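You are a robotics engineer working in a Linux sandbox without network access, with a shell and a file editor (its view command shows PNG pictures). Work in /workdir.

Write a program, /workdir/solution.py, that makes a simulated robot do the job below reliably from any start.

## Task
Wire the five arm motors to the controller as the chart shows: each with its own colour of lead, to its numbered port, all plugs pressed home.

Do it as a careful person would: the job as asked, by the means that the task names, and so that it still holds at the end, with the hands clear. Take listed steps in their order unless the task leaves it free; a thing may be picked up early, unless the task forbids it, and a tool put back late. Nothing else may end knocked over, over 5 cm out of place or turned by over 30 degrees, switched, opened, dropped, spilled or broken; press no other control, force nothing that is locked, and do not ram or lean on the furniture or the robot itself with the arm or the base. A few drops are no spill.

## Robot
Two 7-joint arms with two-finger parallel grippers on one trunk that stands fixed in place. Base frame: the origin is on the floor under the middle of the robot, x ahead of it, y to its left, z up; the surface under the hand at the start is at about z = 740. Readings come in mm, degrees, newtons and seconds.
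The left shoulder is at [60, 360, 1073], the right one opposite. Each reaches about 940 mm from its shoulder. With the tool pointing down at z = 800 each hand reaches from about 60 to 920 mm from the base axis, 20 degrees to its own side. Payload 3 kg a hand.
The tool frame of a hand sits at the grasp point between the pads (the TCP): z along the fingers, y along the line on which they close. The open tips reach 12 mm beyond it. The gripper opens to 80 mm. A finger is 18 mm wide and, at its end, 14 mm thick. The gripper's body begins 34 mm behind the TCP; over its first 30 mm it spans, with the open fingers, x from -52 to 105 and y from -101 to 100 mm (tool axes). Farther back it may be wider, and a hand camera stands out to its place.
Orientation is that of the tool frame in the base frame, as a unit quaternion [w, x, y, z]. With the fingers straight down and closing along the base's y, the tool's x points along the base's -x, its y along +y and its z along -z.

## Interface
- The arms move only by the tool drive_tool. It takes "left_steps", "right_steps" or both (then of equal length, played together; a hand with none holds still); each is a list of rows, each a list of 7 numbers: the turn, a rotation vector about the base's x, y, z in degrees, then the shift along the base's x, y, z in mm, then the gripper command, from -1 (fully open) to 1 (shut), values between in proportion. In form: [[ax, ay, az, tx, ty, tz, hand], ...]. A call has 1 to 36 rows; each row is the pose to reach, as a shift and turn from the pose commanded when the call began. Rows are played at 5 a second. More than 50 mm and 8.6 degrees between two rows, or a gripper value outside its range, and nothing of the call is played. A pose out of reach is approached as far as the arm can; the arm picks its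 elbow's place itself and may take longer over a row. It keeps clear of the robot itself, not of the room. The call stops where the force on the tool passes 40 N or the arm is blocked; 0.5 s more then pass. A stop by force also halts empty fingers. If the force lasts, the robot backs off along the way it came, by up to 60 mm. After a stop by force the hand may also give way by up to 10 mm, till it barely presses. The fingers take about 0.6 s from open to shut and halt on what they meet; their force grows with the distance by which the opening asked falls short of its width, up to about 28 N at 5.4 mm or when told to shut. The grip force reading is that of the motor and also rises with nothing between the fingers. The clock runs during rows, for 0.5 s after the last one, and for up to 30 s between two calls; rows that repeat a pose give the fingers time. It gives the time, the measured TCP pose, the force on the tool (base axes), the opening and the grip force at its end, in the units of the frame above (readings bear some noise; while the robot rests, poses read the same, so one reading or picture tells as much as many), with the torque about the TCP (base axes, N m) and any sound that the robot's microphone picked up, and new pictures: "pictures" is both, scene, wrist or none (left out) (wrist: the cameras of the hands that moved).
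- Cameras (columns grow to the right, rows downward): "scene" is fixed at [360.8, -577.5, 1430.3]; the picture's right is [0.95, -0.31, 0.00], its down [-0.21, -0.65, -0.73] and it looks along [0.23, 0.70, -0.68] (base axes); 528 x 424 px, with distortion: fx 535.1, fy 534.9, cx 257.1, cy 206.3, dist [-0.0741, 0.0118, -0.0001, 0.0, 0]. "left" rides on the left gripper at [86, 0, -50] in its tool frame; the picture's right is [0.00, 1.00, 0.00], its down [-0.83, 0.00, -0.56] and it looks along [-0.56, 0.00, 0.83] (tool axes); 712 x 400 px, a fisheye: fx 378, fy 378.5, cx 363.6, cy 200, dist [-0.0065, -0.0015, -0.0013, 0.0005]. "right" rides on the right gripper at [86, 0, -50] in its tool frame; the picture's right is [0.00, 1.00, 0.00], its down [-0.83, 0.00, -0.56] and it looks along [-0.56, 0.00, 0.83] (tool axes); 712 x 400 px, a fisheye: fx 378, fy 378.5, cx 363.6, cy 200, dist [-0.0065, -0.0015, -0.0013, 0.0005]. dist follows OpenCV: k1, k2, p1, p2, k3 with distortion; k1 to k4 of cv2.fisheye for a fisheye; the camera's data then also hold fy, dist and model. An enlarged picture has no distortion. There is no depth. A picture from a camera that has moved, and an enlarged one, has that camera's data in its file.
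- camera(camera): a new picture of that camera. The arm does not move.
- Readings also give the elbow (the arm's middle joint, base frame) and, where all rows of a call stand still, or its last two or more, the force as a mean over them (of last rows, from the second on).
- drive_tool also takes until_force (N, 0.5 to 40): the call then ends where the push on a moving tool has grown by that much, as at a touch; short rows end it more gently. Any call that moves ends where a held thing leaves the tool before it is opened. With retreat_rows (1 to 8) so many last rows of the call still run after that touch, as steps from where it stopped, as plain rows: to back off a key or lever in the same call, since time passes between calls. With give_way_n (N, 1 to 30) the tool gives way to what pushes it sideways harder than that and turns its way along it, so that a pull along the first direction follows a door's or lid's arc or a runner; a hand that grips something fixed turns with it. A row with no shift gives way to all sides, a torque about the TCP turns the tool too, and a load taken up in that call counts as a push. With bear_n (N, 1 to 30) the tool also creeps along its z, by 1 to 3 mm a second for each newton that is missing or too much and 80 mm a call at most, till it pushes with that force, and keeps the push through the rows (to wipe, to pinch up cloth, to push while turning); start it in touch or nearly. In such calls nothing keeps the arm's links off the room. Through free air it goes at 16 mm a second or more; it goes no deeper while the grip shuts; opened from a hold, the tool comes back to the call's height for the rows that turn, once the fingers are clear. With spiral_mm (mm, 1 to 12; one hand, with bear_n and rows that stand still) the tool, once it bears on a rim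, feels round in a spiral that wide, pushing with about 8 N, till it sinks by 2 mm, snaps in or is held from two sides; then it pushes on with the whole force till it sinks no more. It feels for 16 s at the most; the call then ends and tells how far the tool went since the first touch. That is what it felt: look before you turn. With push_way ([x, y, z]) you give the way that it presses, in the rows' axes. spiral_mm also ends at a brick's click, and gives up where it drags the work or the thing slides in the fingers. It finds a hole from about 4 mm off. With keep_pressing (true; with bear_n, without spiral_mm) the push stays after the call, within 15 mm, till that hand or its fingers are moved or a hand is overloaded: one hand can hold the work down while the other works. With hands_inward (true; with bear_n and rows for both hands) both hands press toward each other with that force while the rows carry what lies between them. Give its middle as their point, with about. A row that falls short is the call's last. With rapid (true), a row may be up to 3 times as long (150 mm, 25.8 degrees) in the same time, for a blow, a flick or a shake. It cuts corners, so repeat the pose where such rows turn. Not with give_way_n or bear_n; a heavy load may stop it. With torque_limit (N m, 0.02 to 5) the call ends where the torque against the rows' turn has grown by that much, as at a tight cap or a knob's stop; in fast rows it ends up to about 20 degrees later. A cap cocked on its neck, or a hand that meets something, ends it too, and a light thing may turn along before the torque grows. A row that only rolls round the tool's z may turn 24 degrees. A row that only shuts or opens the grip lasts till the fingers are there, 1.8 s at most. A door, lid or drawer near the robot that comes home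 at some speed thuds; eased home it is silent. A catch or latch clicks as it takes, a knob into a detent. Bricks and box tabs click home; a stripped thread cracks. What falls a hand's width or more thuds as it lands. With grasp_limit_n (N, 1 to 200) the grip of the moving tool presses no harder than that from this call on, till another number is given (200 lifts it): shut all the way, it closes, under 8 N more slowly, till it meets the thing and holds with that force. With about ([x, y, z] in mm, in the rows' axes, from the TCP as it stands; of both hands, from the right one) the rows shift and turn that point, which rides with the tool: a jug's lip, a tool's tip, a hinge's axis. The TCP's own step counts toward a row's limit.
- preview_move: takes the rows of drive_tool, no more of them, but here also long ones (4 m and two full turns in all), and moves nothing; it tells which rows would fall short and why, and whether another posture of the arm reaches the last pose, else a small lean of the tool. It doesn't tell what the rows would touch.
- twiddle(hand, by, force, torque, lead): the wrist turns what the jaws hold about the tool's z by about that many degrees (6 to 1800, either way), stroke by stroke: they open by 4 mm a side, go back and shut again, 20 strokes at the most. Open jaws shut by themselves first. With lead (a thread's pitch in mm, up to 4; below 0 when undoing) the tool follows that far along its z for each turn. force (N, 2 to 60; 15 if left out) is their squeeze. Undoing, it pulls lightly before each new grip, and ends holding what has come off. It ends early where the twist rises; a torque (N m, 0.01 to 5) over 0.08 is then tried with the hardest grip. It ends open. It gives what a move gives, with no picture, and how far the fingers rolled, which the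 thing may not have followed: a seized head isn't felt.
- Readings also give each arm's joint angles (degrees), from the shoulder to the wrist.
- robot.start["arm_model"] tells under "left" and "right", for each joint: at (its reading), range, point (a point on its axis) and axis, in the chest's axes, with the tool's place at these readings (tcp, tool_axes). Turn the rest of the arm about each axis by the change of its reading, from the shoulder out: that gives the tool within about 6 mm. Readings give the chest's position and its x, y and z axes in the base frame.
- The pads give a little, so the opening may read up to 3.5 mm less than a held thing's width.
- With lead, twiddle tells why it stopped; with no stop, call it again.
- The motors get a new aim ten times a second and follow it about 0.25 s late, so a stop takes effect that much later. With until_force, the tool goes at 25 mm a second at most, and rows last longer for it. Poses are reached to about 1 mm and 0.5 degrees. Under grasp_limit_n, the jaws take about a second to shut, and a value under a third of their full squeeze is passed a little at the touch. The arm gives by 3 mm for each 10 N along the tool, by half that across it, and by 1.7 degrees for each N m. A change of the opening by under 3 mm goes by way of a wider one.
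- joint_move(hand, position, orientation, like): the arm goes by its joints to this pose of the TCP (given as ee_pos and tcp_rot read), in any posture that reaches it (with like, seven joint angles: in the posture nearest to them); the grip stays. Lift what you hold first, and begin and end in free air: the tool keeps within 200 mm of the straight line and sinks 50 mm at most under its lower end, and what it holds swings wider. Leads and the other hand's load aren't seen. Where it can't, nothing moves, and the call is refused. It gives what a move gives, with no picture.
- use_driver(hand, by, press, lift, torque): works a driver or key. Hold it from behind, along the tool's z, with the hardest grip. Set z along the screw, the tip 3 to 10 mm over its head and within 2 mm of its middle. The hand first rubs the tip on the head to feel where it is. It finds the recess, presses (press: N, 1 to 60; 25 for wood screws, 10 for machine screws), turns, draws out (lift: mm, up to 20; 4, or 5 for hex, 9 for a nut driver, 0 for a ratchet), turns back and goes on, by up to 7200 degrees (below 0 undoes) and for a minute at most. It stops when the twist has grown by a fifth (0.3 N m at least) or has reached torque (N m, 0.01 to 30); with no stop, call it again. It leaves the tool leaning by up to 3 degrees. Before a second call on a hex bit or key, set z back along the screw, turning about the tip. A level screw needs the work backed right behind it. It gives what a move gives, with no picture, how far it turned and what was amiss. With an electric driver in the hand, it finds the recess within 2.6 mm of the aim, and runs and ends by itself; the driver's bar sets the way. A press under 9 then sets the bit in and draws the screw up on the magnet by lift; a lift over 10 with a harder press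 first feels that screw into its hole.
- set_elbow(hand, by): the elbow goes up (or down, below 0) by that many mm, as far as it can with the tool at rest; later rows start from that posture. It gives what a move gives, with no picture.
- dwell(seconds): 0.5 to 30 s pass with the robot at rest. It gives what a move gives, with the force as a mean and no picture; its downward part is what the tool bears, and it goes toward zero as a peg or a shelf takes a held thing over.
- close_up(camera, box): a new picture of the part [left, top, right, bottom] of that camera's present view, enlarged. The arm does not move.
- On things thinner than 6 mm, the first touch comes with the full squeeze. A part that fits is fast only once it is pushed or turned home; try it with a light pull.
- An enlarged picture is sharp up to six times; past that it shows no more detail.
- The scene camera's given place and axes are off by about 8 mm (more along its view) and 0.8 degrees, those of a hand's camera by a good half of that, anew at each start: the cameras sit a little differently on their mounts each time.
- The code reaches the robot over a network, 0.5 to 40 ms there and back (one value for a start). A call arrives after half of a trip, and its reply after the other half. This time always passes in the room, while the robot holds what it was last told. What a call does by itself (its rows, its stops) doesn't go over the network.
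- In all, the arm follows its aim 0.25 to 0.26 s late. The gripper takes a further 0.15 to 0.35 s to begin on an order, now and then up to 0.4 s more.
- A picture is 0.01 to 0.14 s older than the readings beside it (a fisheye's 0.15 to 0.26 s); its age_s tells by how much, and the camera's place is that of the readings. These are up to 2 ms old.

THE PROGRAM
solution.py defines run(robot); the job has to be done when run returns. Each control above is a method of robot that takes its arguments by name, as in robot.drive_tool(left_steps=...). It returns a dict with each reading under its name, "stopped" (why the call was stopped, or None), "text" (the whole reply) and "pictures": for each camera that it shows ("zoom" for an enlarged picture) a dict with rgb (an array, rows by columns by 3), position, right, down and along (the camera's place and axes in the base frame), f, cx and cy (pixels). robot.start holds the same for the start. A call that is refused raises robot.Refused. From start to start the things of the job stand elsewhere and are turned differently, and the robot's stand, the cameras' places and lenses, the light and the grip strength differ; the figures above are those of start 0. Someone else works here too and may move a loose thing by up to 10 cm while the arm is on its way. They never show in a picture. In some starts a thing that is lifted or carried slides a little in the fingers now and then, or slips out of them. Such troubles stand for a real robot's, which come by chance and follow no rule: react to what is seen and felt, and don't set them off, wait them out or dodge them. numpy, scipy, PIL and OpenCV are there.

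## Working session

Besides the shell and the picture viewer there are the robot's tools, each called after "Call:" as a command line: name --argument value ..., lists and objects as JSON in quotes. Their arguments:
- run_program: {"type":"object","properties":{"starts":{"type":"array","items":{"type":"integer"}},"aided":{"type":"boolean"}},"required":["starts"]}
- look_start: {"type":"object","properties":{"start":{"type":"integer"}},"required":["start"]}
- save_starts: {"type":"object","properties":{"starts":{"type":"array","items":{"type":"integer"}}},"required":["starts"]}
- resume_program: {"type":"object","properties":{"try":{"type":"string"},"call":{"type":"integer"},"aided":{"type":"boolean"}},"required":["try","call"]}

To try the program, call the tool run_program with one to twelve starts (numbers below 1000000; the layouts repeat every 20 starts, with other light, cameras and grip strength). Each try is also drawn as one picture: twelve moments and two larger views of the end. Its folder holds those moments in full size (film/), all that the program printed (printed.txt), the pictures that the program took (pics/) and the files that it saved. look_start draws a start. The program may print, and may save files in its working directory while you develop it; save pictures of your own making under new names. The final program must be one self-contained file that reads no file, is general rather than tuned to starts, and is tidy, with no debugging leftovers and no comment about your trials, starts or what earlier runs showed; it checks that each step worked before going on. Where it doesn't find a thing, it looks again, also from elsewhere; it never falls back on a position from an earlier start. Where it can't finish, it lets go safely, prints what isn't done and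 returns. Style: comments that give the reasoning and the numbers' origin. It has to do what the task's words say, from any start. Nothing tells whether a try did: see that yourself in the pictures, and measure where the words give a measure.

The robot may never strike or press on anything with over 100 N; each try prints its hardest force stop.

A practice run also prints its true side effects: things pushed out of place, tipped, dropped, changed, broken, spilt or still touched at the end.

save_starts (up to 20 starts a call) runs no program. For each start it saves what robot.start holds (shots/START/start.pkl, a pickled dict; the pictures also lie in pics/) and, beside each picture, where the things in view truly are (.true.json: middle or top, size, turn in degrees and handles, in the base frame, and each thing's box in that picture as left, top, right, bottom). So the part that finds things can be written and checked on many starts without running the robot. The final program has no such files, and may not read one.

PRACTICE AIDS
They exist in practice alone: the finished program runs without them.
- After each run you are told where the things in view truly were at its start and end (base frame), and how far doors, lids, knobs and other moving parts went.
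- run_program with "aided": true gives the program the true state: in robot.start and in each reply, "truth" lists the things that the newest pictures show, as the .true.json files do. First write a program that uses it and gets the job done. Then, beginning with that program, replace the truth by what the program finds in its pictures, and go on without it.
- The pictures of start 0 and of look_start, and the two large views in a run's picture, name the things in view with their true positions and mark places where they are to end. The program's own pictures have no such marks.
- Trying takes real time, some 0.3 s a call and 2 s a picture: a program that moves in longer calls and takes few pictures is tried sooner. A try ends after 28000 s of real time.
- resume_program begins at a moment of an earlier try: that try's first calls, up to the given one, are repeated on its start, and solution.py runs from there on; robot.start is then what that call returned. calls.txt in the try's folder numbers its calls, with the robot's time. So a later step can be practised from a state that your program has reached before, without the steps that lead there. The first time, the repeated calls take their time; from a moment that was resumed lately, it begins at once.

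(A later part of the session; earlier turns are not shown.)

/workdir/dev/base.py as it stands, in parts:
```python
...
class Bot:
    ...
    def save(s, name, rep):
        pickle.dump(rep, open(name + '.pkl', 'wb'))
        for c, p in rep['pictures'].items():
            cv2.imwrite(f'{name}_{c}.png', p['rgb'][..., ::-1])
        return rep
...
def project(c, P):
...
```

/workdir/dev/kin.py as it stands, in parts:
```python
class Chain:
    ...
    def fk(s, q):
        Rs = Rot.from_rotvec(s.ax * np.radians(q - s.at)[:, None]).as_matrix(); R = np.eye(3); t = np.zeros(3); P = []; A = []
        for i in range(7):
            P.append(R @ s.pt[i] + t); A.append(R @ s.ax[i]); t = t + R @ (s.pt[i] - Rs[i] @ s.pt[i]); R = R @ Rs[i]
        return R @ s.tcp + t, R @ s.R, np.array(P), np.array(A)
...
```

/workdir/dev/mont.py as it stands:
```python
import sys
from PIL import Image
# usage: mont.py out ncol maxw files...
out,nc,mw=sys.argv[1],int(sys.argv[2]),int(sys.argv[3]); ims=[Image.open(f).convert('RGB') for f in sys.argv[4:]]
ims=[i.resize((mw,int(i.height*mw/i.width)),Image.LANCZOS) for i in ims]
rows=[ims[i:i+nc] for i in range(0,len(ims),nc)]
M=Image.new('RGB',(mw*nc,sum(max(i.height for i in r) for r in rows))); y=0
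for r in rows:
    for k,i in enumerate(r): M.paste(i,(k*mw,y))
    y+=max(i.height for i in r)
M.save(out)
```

View /workdir/m.png

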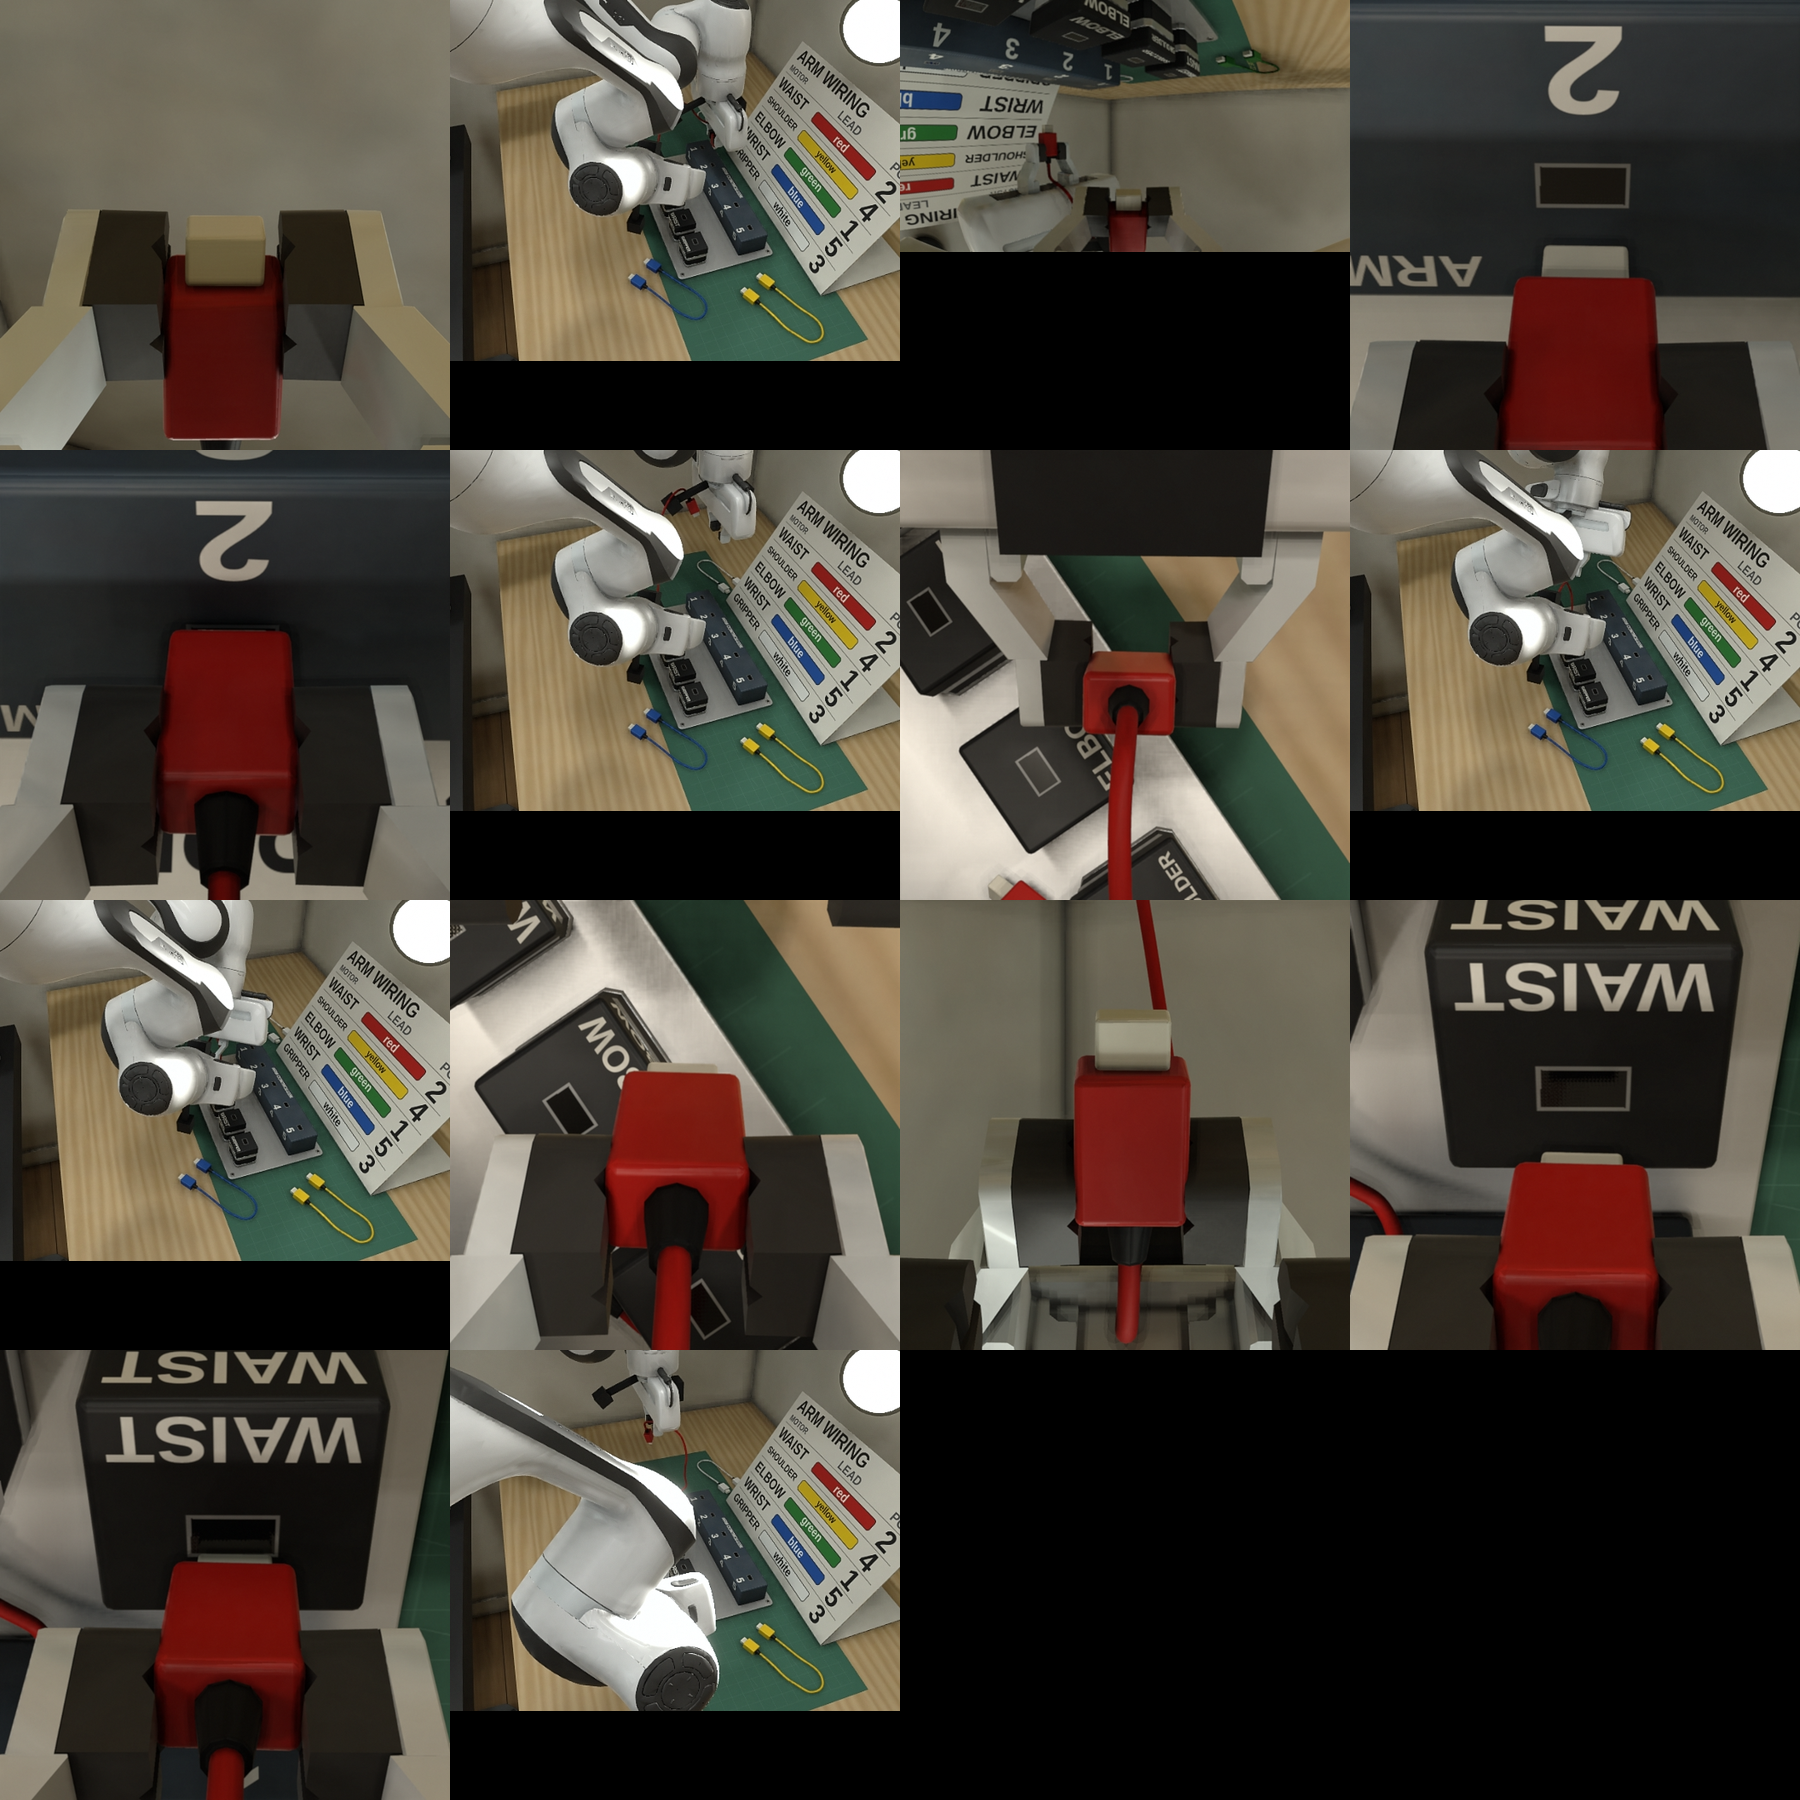

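View /workdir/runs/010_start3/film.png

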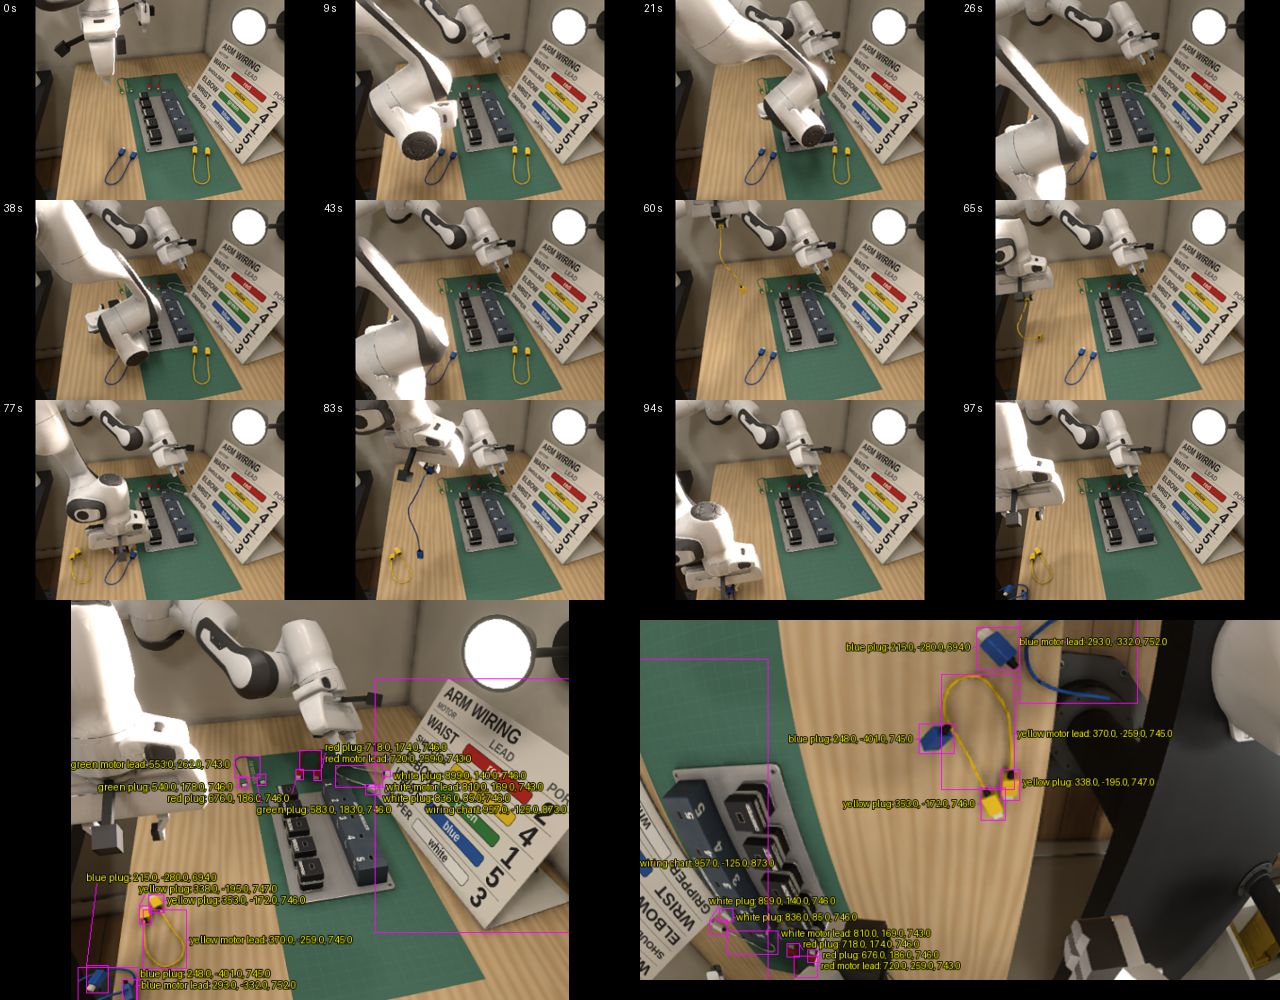

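```bash
cd /workdir; cat > dev/t.py <<'EOF'
exec(open('dev/base.py').read()); exec(open('dev/kin.py').read())
S=pickle.load(open('shots/3/start.pkl','rb')); K=Chain(S,'left')
for q in ([-26,55,42,95,-20,10,-195],[-26,98,69,63,-64,28,-209],[-30,81,71,78,-62,32,-196],[-31,82,72,89,-62,32,-173],[56,24,-16,122,142,26,-148],[46,25,-28,146,113,97,-165],[-3,38,9,116,-13,26,-89]):
    p,R,P,A=K.fk(np.array(q,float)); print(p,'elbow',P[3],'wrist',P[5])
for i in range(20):
    S=pickle.load(open(f'shots/{i}/start.pkl','rb')); print(i,S['chest position'],S['chest axes'][0],S['left_ee_pos'],S['right_ee_pos'],S['left_elbow'])
EOF
python dev/t.py; ls runs/009_start0/pics/*.png | sed -n 9p; python dev/mont.py m.png 2 900 $(ls runs/009_start0/pics/*.png | sed -n '9p;6p') runs/010_start3/pics/002_left.png runs/010_start3/pics/003_right.png; ls runs/010_start3/pics/*.png runs/010_start3/film
```

```text
[818.95 198.66 885.01] elbow [ 348.47  439.22 1203.99] wrist [647.98 295.17 994.69]
[856.02 141.62 755.5 ] elbow [371.31 426.06 999.69] wrist [702.95 271.34 857.08]
[834.23  96.21 910.45] elbow [ 372.94  450.52 1095.86] wrist [ 695.54  245.43 1005.71]
[753.85  25.35 888.01] elbow [ 371.68  455.66 1091.68] wrist [648.86 197.81 987.04]
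[537.27 -40.91 884.27] elbow [ 191.3   206.02 1329.42] wrist [ 426.72   39.07 1063.03]
[424.41  47.6  893.88] elbow [ 226.54  243.29 1328.6 ] wrist [399.62 255.38 976.24]
[648.65 289.93 760.13] elbow [ 319.11  360.61 1271.83] wrist [560.7  313.55 965.75]
0 [0.0, -0.1, 1073.0] [1.0, 0.0004, 0.0] [575.8, 342.0, 1052.9] [545.9, -158.9, 1101.1] [119.2, 359.1, 1395.3]
1 [0.0, 0.0, 1073.1] [1.0, 0.0, 0.0] [496.5, 309.6, 1062.5] [487.1, -200.9, 996.5] [43.0, 357.9, 1398.2]
2 [-0.2, -0.0, 1072.9] [1.0, 0.0004, 0.0] [469.3, 246.3, 1012.0] [643.8, -158.0, 1017.3] [42.4, 352.3, 1399.1]
3 [0.0, -0.1, 1073.0] [1.0, 0.0, 0.0] [657.6, 232.9, 1038.4] [492.4, -249.5, 1090.3] [204.7, 333.3, 1363.4]
4 [-0.1, -0.1, 1073.1] [1.0, 0.0004, 0.0] [600.5, 231.3, 1063.2] [547.4, -181.4, 997.6] [149.8, 339.2, 1387.1]
5 [-0.1, 0.1, 1073.1] [1.0, 0.0004, 0.0] [450.6, 275.4, 1039.3] [506.0, -177.2, 1093.5] [4.3, 355.5, 1395.2]
6 [0.0, 0.1, 1073.1] [1.0, 0.0004, 0.0] [537.4, 266.7, 1034.1] [532.5, -280.6, 1062.5] [99.9, 350.5, 1397.4]
7 [-0.0, 0.0, 1073.1] [1.0, 0.0004, 0.0] [578.9, 250.9, 1098.0] [489.7, -224.5, 1027.1] [118.5, 346.0, 1392.6]
8 [0.0, -0.1, 1073.0] [1.0, 0.0004, 0.0] [477.2, 224.1, 1055.3] [579.8, -192.4, 1058.2] [38.4, 351.8, 1399.2]
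9 [0.1, -0.1, 1073.0] [1.0, 0.0004, 0.0] [533.9, 373.4, 1103.3] [631.0, -150.0, 1094.0] [62.0, 360.4, 1398.4]
10 [0.1, -0.0, 1073.2] [1.0, 0.0004, 0.0] [567.2, 180.3, 1081.8] [565.2, -192.9, 1015.8] [127.7, 336.5, 1390.0]
11 [0.1, -0.0, 1073.1] [1.0, 0.0004, 0.0] [639.7, 279.1, 995.4] [577.3, -272.2, 1014.2] [204.3, 343.6, 1369.7]
12 [0.1, 0.0, 1073.1] [1.0, 0.0004, 0.0] [564.5, 252.3, 1097.7] [598.3, -273.0, 1095.7] [101.7, 349.5, 1396.0]
13 [-0.1, 0.1, 1072.9] [1.0, 0.0004, 0.0] [553.9, 324.2, 1023.3] [666.3, -170.5, 1053.4] [109.7, 354.6, 1395.6]
14 [0.2, -0.1, 1073.0] [1.0, 0.0004, 0.0] [623.2, 273.5, 1074.0] [578.9, -311.3, 1044.5] [162.3, 344.7, 1380.7]
15 [-0.0, -0.1, 1073.0] [1.0, 0.0004, 0.0] [587.3, 335.8, 1058.9] [516.6, -137.2, 1051.9] [126.0, 357.2, 1390.5]
16 [-0.0, -0.1, 1072.9] [1.0, 0.0004, 0.0] [572.6, 293.5, 1041.9] [583.7, -138.5, 1083.8] [126.7, 353.9, 1393.6]
17 [0.1, 0.1, 1073.0] [1.0, 0.0004, 0.0] [444.6, 267.9, 1086.3] [544.9, -187.1, 1065.2] [-18.3, 358.0, 1391.9]
18 [0.0, -0.0, 1073.0] [1.0, 0.0004, 0.0] [487.1, 268.6, 1017.1] [512.1, -186.3, 1102.5] [55.2, 350.5, 1400.7]
19 [-0.0, -0.2, 1073.1] [1.0, 0.0004, 0.0] [568.6, 301.8, 1028.2] [598.7, -194.3, 1090.9] [124.0, 350.1, 1393.1]
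runs/009_start0/pics/098_scene.png
runs/010_start3/pics/000_left.png
runs/010_start3/pics/000_right.png
runs/010_start3/pics/000_scene.png
runs/010_start3/pics/002_left.png
runs/010_start3/pics/003_right.png
runs/010_start3/pics/006_left.png
runs/010_start3/pics/016_right.png
runs/010_start3/pics/017_zoom.png
runs/010_start3/pics/020_zoom.png
runs/010_start3/pics/027_left.png
runs/010_start3/pics/029_left.png
runs/010_start3/pics/039_right.png
runs/010_start3/pics/040_zoom.png
runs/010_start3/pics/043_zoom.png
runs/010_start3/pics/050_left.png
runs/010_start3/pics/052_right.png
runs/010_start3/pics/061_left.png
runs/010_start3/pics/062_zoom.png
runs/010_start3/pics/064_zoom.png
runs/010_start3/pics/072_right.png
runs/010_start3/pics/074_right.png
runs/010_start3/pics/082_left.png
runs/010_start3/pics/083_zoom.png
runs/010_start3/pics/085_zoom.png
runs/010_start3/pics/093_right.png

runs/010_start3/film:
00_0s.png
01_9s.png
02_21s.png
03_26s.png
04_38s.png
05_43s.png
06_60s.png
07_65s.png
08_77s.png
09_83s.png
10_94s.png
11_97s.png
```

View /workdir/m.png

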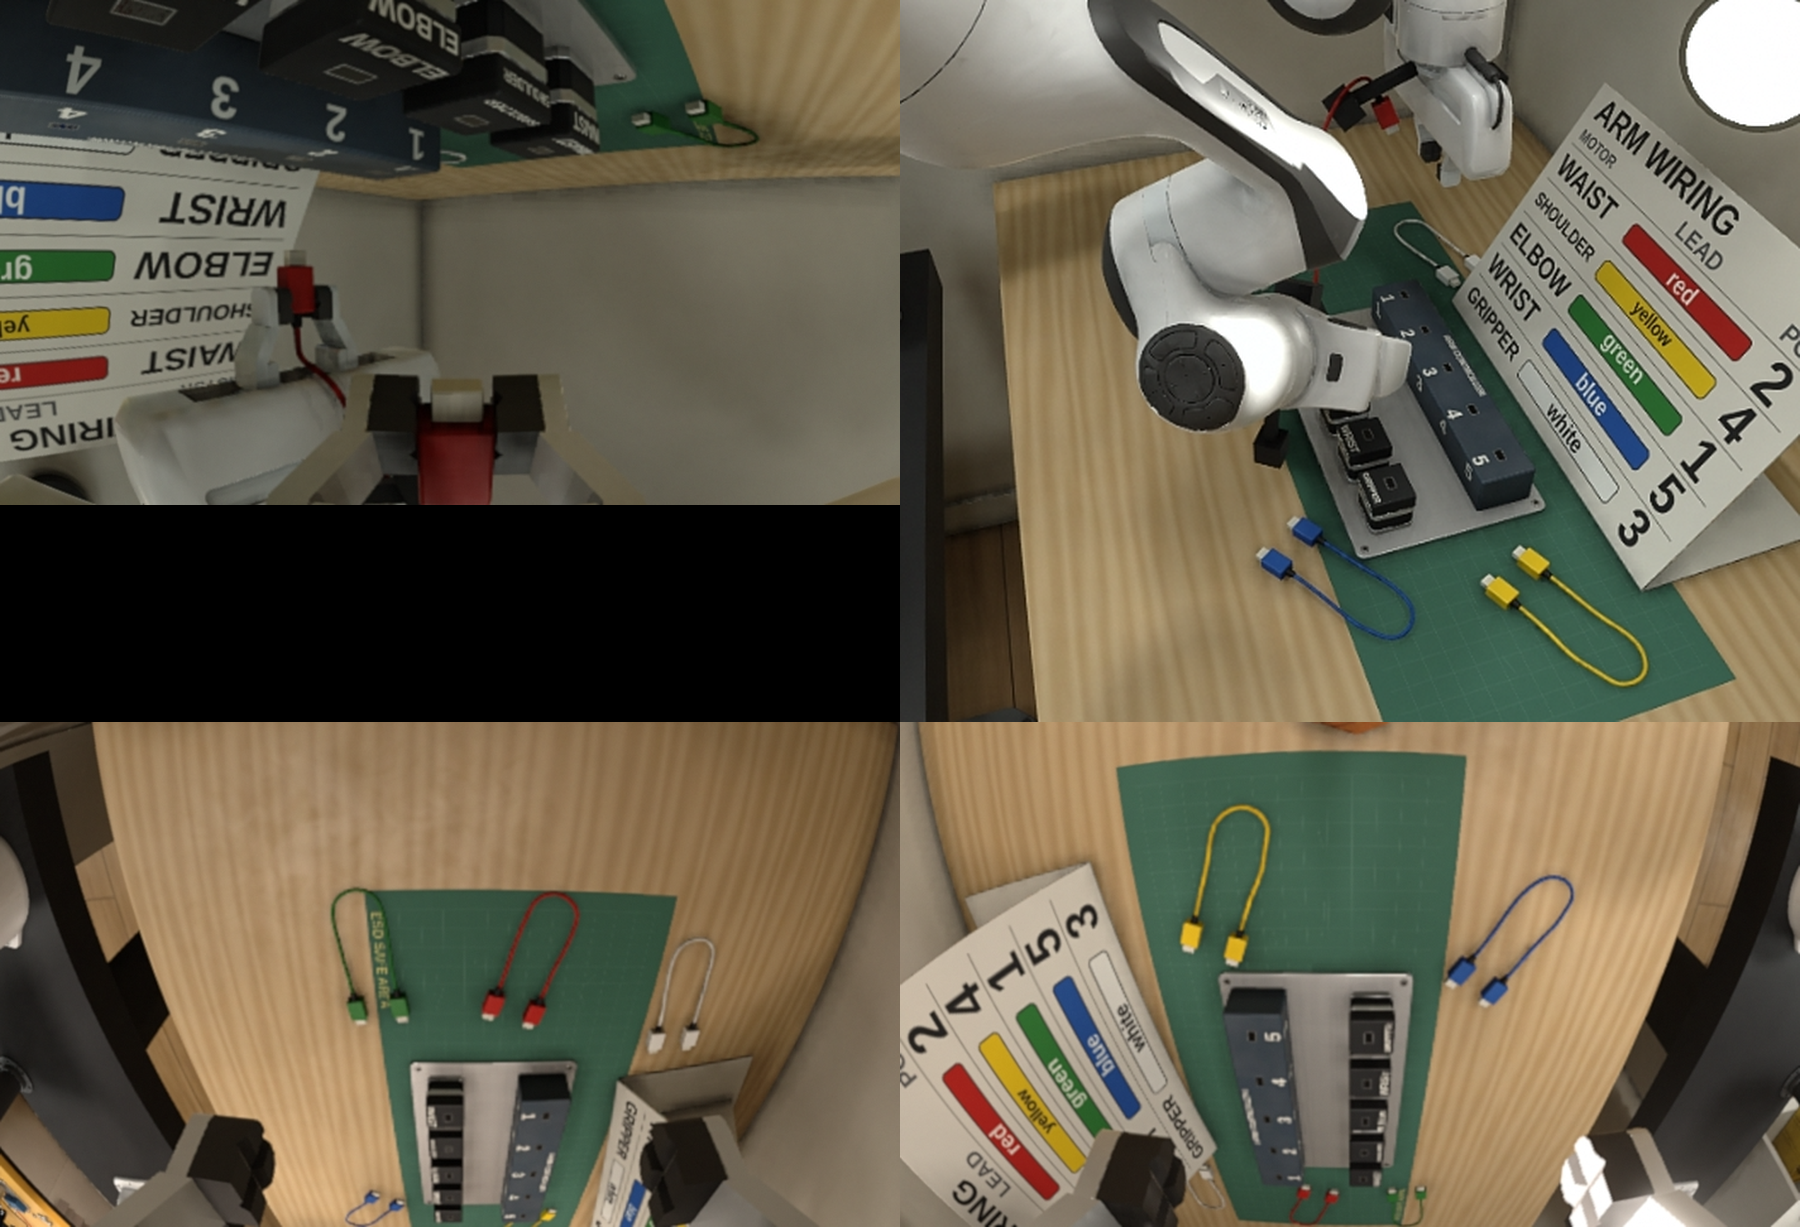

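```bash
cd /workdir; python dev/mont.py m.png 2 900 runs/010_start3/pics/016_right.png runs/010_start3/pics/039_right.png runs/010_start3/pics/061_left.png runs/010_start3/film/04_38s.png; grep -n "blocked\|leant" runs/010_start3/printed.txt | cut -c1-400 | head -4
```

```text
2:   NOTE ['the left forearm leant on something, up to 33 N', 'stops so far: 1', 'stopped in row 22 (left hand): the arm was blocked; the commanded pose is now the measured one']
4:   NOTE ['the left forearm leant on something, up to 12 N', 'stops so far: 1']
11:   NOTE ['the left forearm leant on something, up to 17 N', 'stops so far: 2', 'stopped in row 8 (left hand): the arm was blocked; the commanded pose is now the measured one']
12:   NOTE ['the left forearm leant on something, up to 21 N', 'stops so far: 3', 'stopped in row 2 (left hand): the arm was blocked; the commanded pose is now the measured one']
```

View /workdir/m.png

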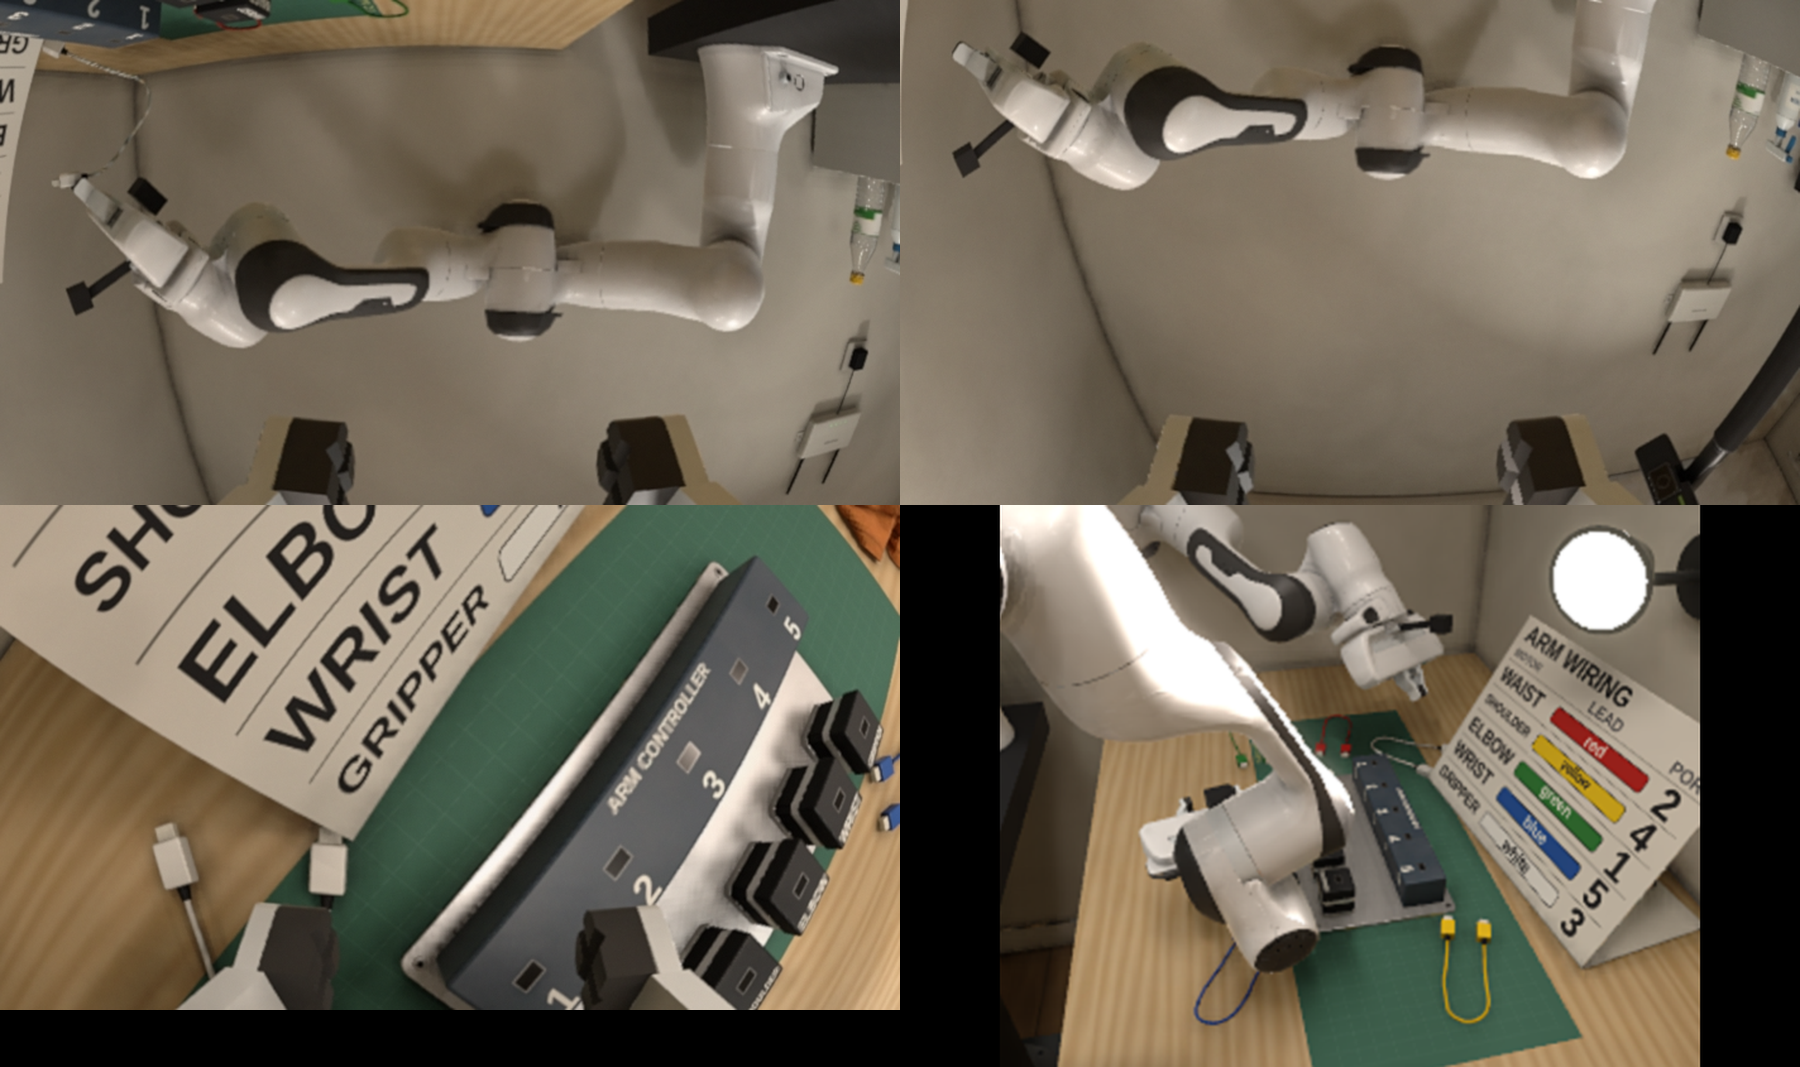

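```bash
cd /workdir; cat > dev/t.py <<'EOF'
exec(open('dev/base.py').read())
def ortho(c,z,x0,x1,y0,y1,res):
    X,Y=np.meshgrid(np.arange(x1,x0,-res),np.arange(y1,y0,-res),indexing='ij')
    uv=project(c,np.stack([X,Y,0*X+z],-1)).astype(np.float32)
    return cv2.remap(c['rgb'],uv[...,0],uv[...,1],cv2.INTER_CUBIC)
ims=[]
for i,cam in ((0,'scene'),(3,'scene'),(13,'scene'),(14,'scene'),(0,'left'),(3,'left'),(13,'left'),(9,'left')):
    s=pickle.load(open(f'shots/{i}/start.pkl','rb'))
    im=ortho(s['pictures'][cam],740,100,1200,-600,1000,3.4)
    for x in range(200,1200,100): cv2.putText(im,'-'+str(x),(0,int((1200-x)/3.4)+4),0,.4,(255,0,255))
    for y in range(-600,1000,200): cv2.putText(im,str(y),(int((1000-y)/3.4),315),0,.4,(255,0,255)); cv2.line(im,(int((1000-y)/3.4),0),(int((1000-y)/3.4),330),(255,0,255))
    ims.append(im)
cv2.imwrite('m.png',np.vstack([np.hstack(ims[:4]),np.hstack(ims[4:])])[...,::-1])
EOF
python dev/t.py
```

```text
(no output)
```

View /workdir/m.png

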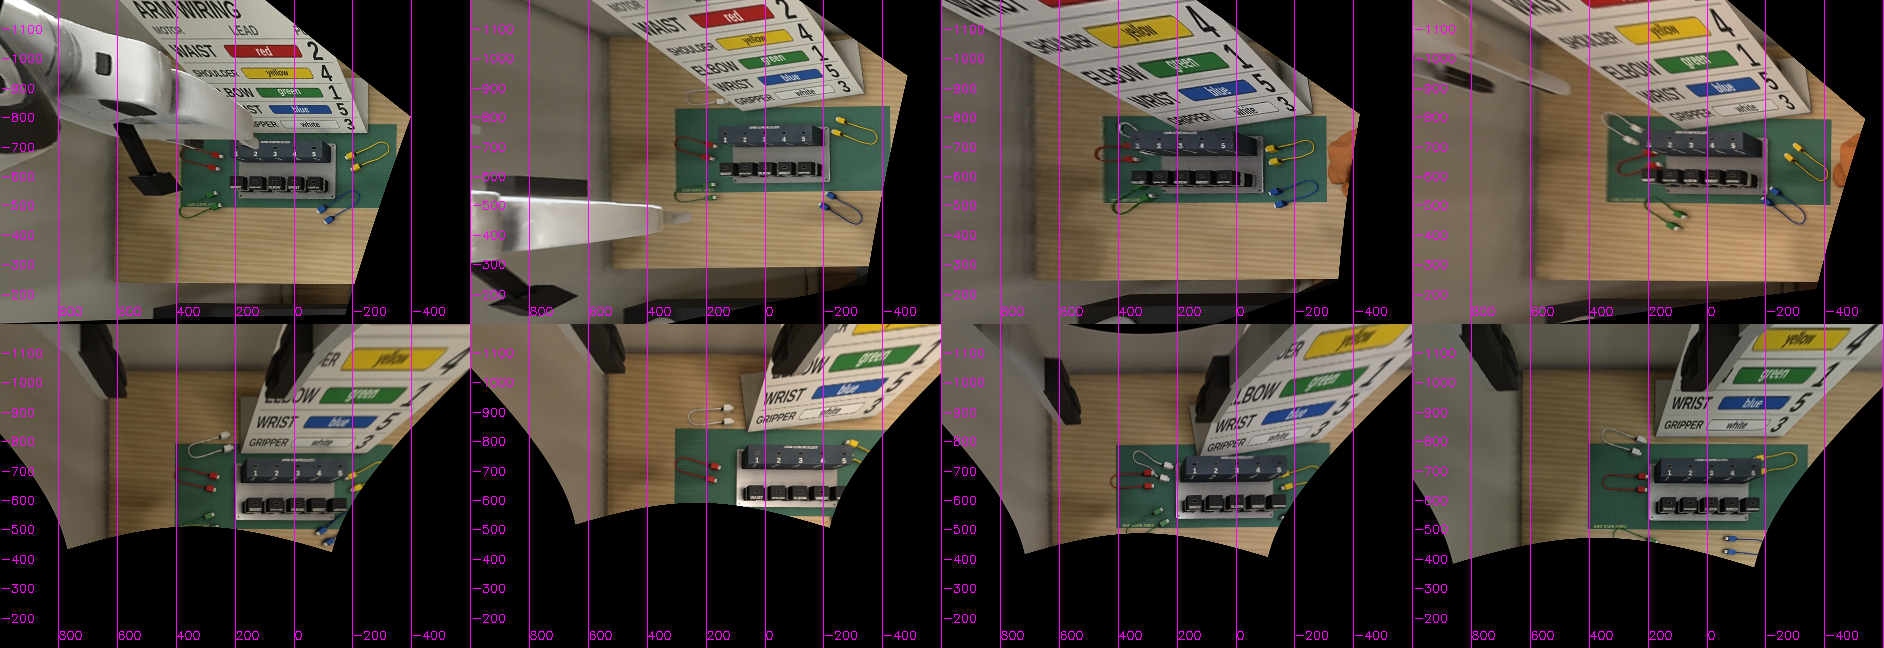

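```bash
cd /workdir; cat > dev/t.py <<'EOF'
exec(open('dev/base.py').read())
import json
D={}
tiles={}
for i in range(20):
    s=pickle.load(open(f'shots/{i}/start.pkl','rb'))
    for cam in ('left','right'):
        c=s['pictures'][cam]; hsv=cv2.cvtColor(c['rgb'].astype(np.float32)/255,cv2.COLOR_RGB2HSV)
        for t in json.load(open(f'shots/{i}/pics/000_{cam}.true.json'))['things']:
            if 'plug' in t['name'] and 'box' in t:
                u,v=project(c,t['centre']).round().astype(int)
                if 25<u<687 and 25<v<375 and np.linalg.norm(np.subtract(t['centre'],c['position']))<480:
                    tiles.setdefault(t['name'],[]).append(c['rgb'][v-25:v+25,u-25:u+25])
out=[]
for k,v in tiles.items():
    v=(v[::2]+[v[0]*0]*30)[:18]; out.append(np.hstack(v))
cv2.imwrite('m.png',cv2.resize(np.vstack(out),None,fx=2,fy=2,interpolation=cv2.INTER_CUBIC)[...,::-1])
for k,v in tiles.items():
    H=[]
    for t in v:
        h=cv2.cvtColor(t.astype(np.float32)/255,cv2.COLOR_RGB2HSV)[17:33,17:33].reshape(-1,3)
        key=h[:,2] if 'white' in k else h[:,1]*h[:,2]
        h=h[np.argsort(-key)[:40]]; h[:,0]=(h[:,0]+30)%360-30; H.append(np.median(h,0))
    print(k,len(v),np.percentile(H,[0,10,50,90,100],axis=0).T.round(2).tolist())
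for name,P in (('mat',lambda b:[b[0]+60,b[1]+300,740]),('wood',lambda b:[b[0]+100,b[1]+420,740])):
    H=[]
    for i in range(20):
        s=pickle.load(open(f'shots/{i}/start.pkl','rb')); c=s['pictures']['left']
        hsv=cv2.cvtColor(c['rgb'].astype(np.float32)/255,cv2.COLOR_RGB2HSV).reshape(-1,3)
        m=(hsv[:,0]>110)&(hsv[:,0]<200)&(hsv[:,1]>.2) if name=='mat' else (hsv[:,0]>15)&(hsv[:,0]<60)&(hsv[:,1]>.35)
        H.append(np.median(hsv[m],0))
    print(name,np.percentile(H,[0,10,50,90,100],axis=0).T.round(2).tolist())
EOF
python dev/t.py | sed 's/\([0-9]\.[0-9][0-9]\)[0-9]*/\1/g'
```

```text
red plug 37 [[1.11, 1.51, 2.98, 3.93, 7.22], [0.69, 0.73, 0.79, 0.84, 0.86], [0.36, 0.45, 0.52, 0.62, 0.65]]
green plug 25 [[36.18, 37.97, 115.0, 124.27, 127.69], [0.35, 0.4, 0.46, 0.51, 0.55], [0.3, 0.32, 0.4, 0.6, 0.71]]
white plug 18 [[22.5, 25.87, 38.57, 58.05, 70.95], [0.03, 0.04, 0.09, 0.16, 0.18], [0.56, 0.58, 0.66, 0.74, 0.81]]
yellow plug 33 [[44.54, 44.98, 47.37, 49.91, 51.26], [0.7, 0.8, 0.84, 0.86, 0.88], [0.64, 0.67, 0.76, 0.91, 0.97]]
blue plug 22 [[217.04, 217.81, 219.19, 219.97, 220.24], [0.54, 0.58, 0.62, 0.68, 0.72], [0.4, 0.45, 0.48, 0.61, 0.63]]
mat [[129.23, 137.36, 145.86, 154.81, 157.78], [0.32, 0.34, 0.37, 0.4, 0.43], [0.2, 0.22, 0.28, 0.34, 0.35]]
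wood [[32.4, 33.59, 36.1, 38.29, 39.57], [0.4, 0.41, 0.45, 0.51, 0.53], [0.34, 0.37, 0.43, 0.51, 0.61]]
```

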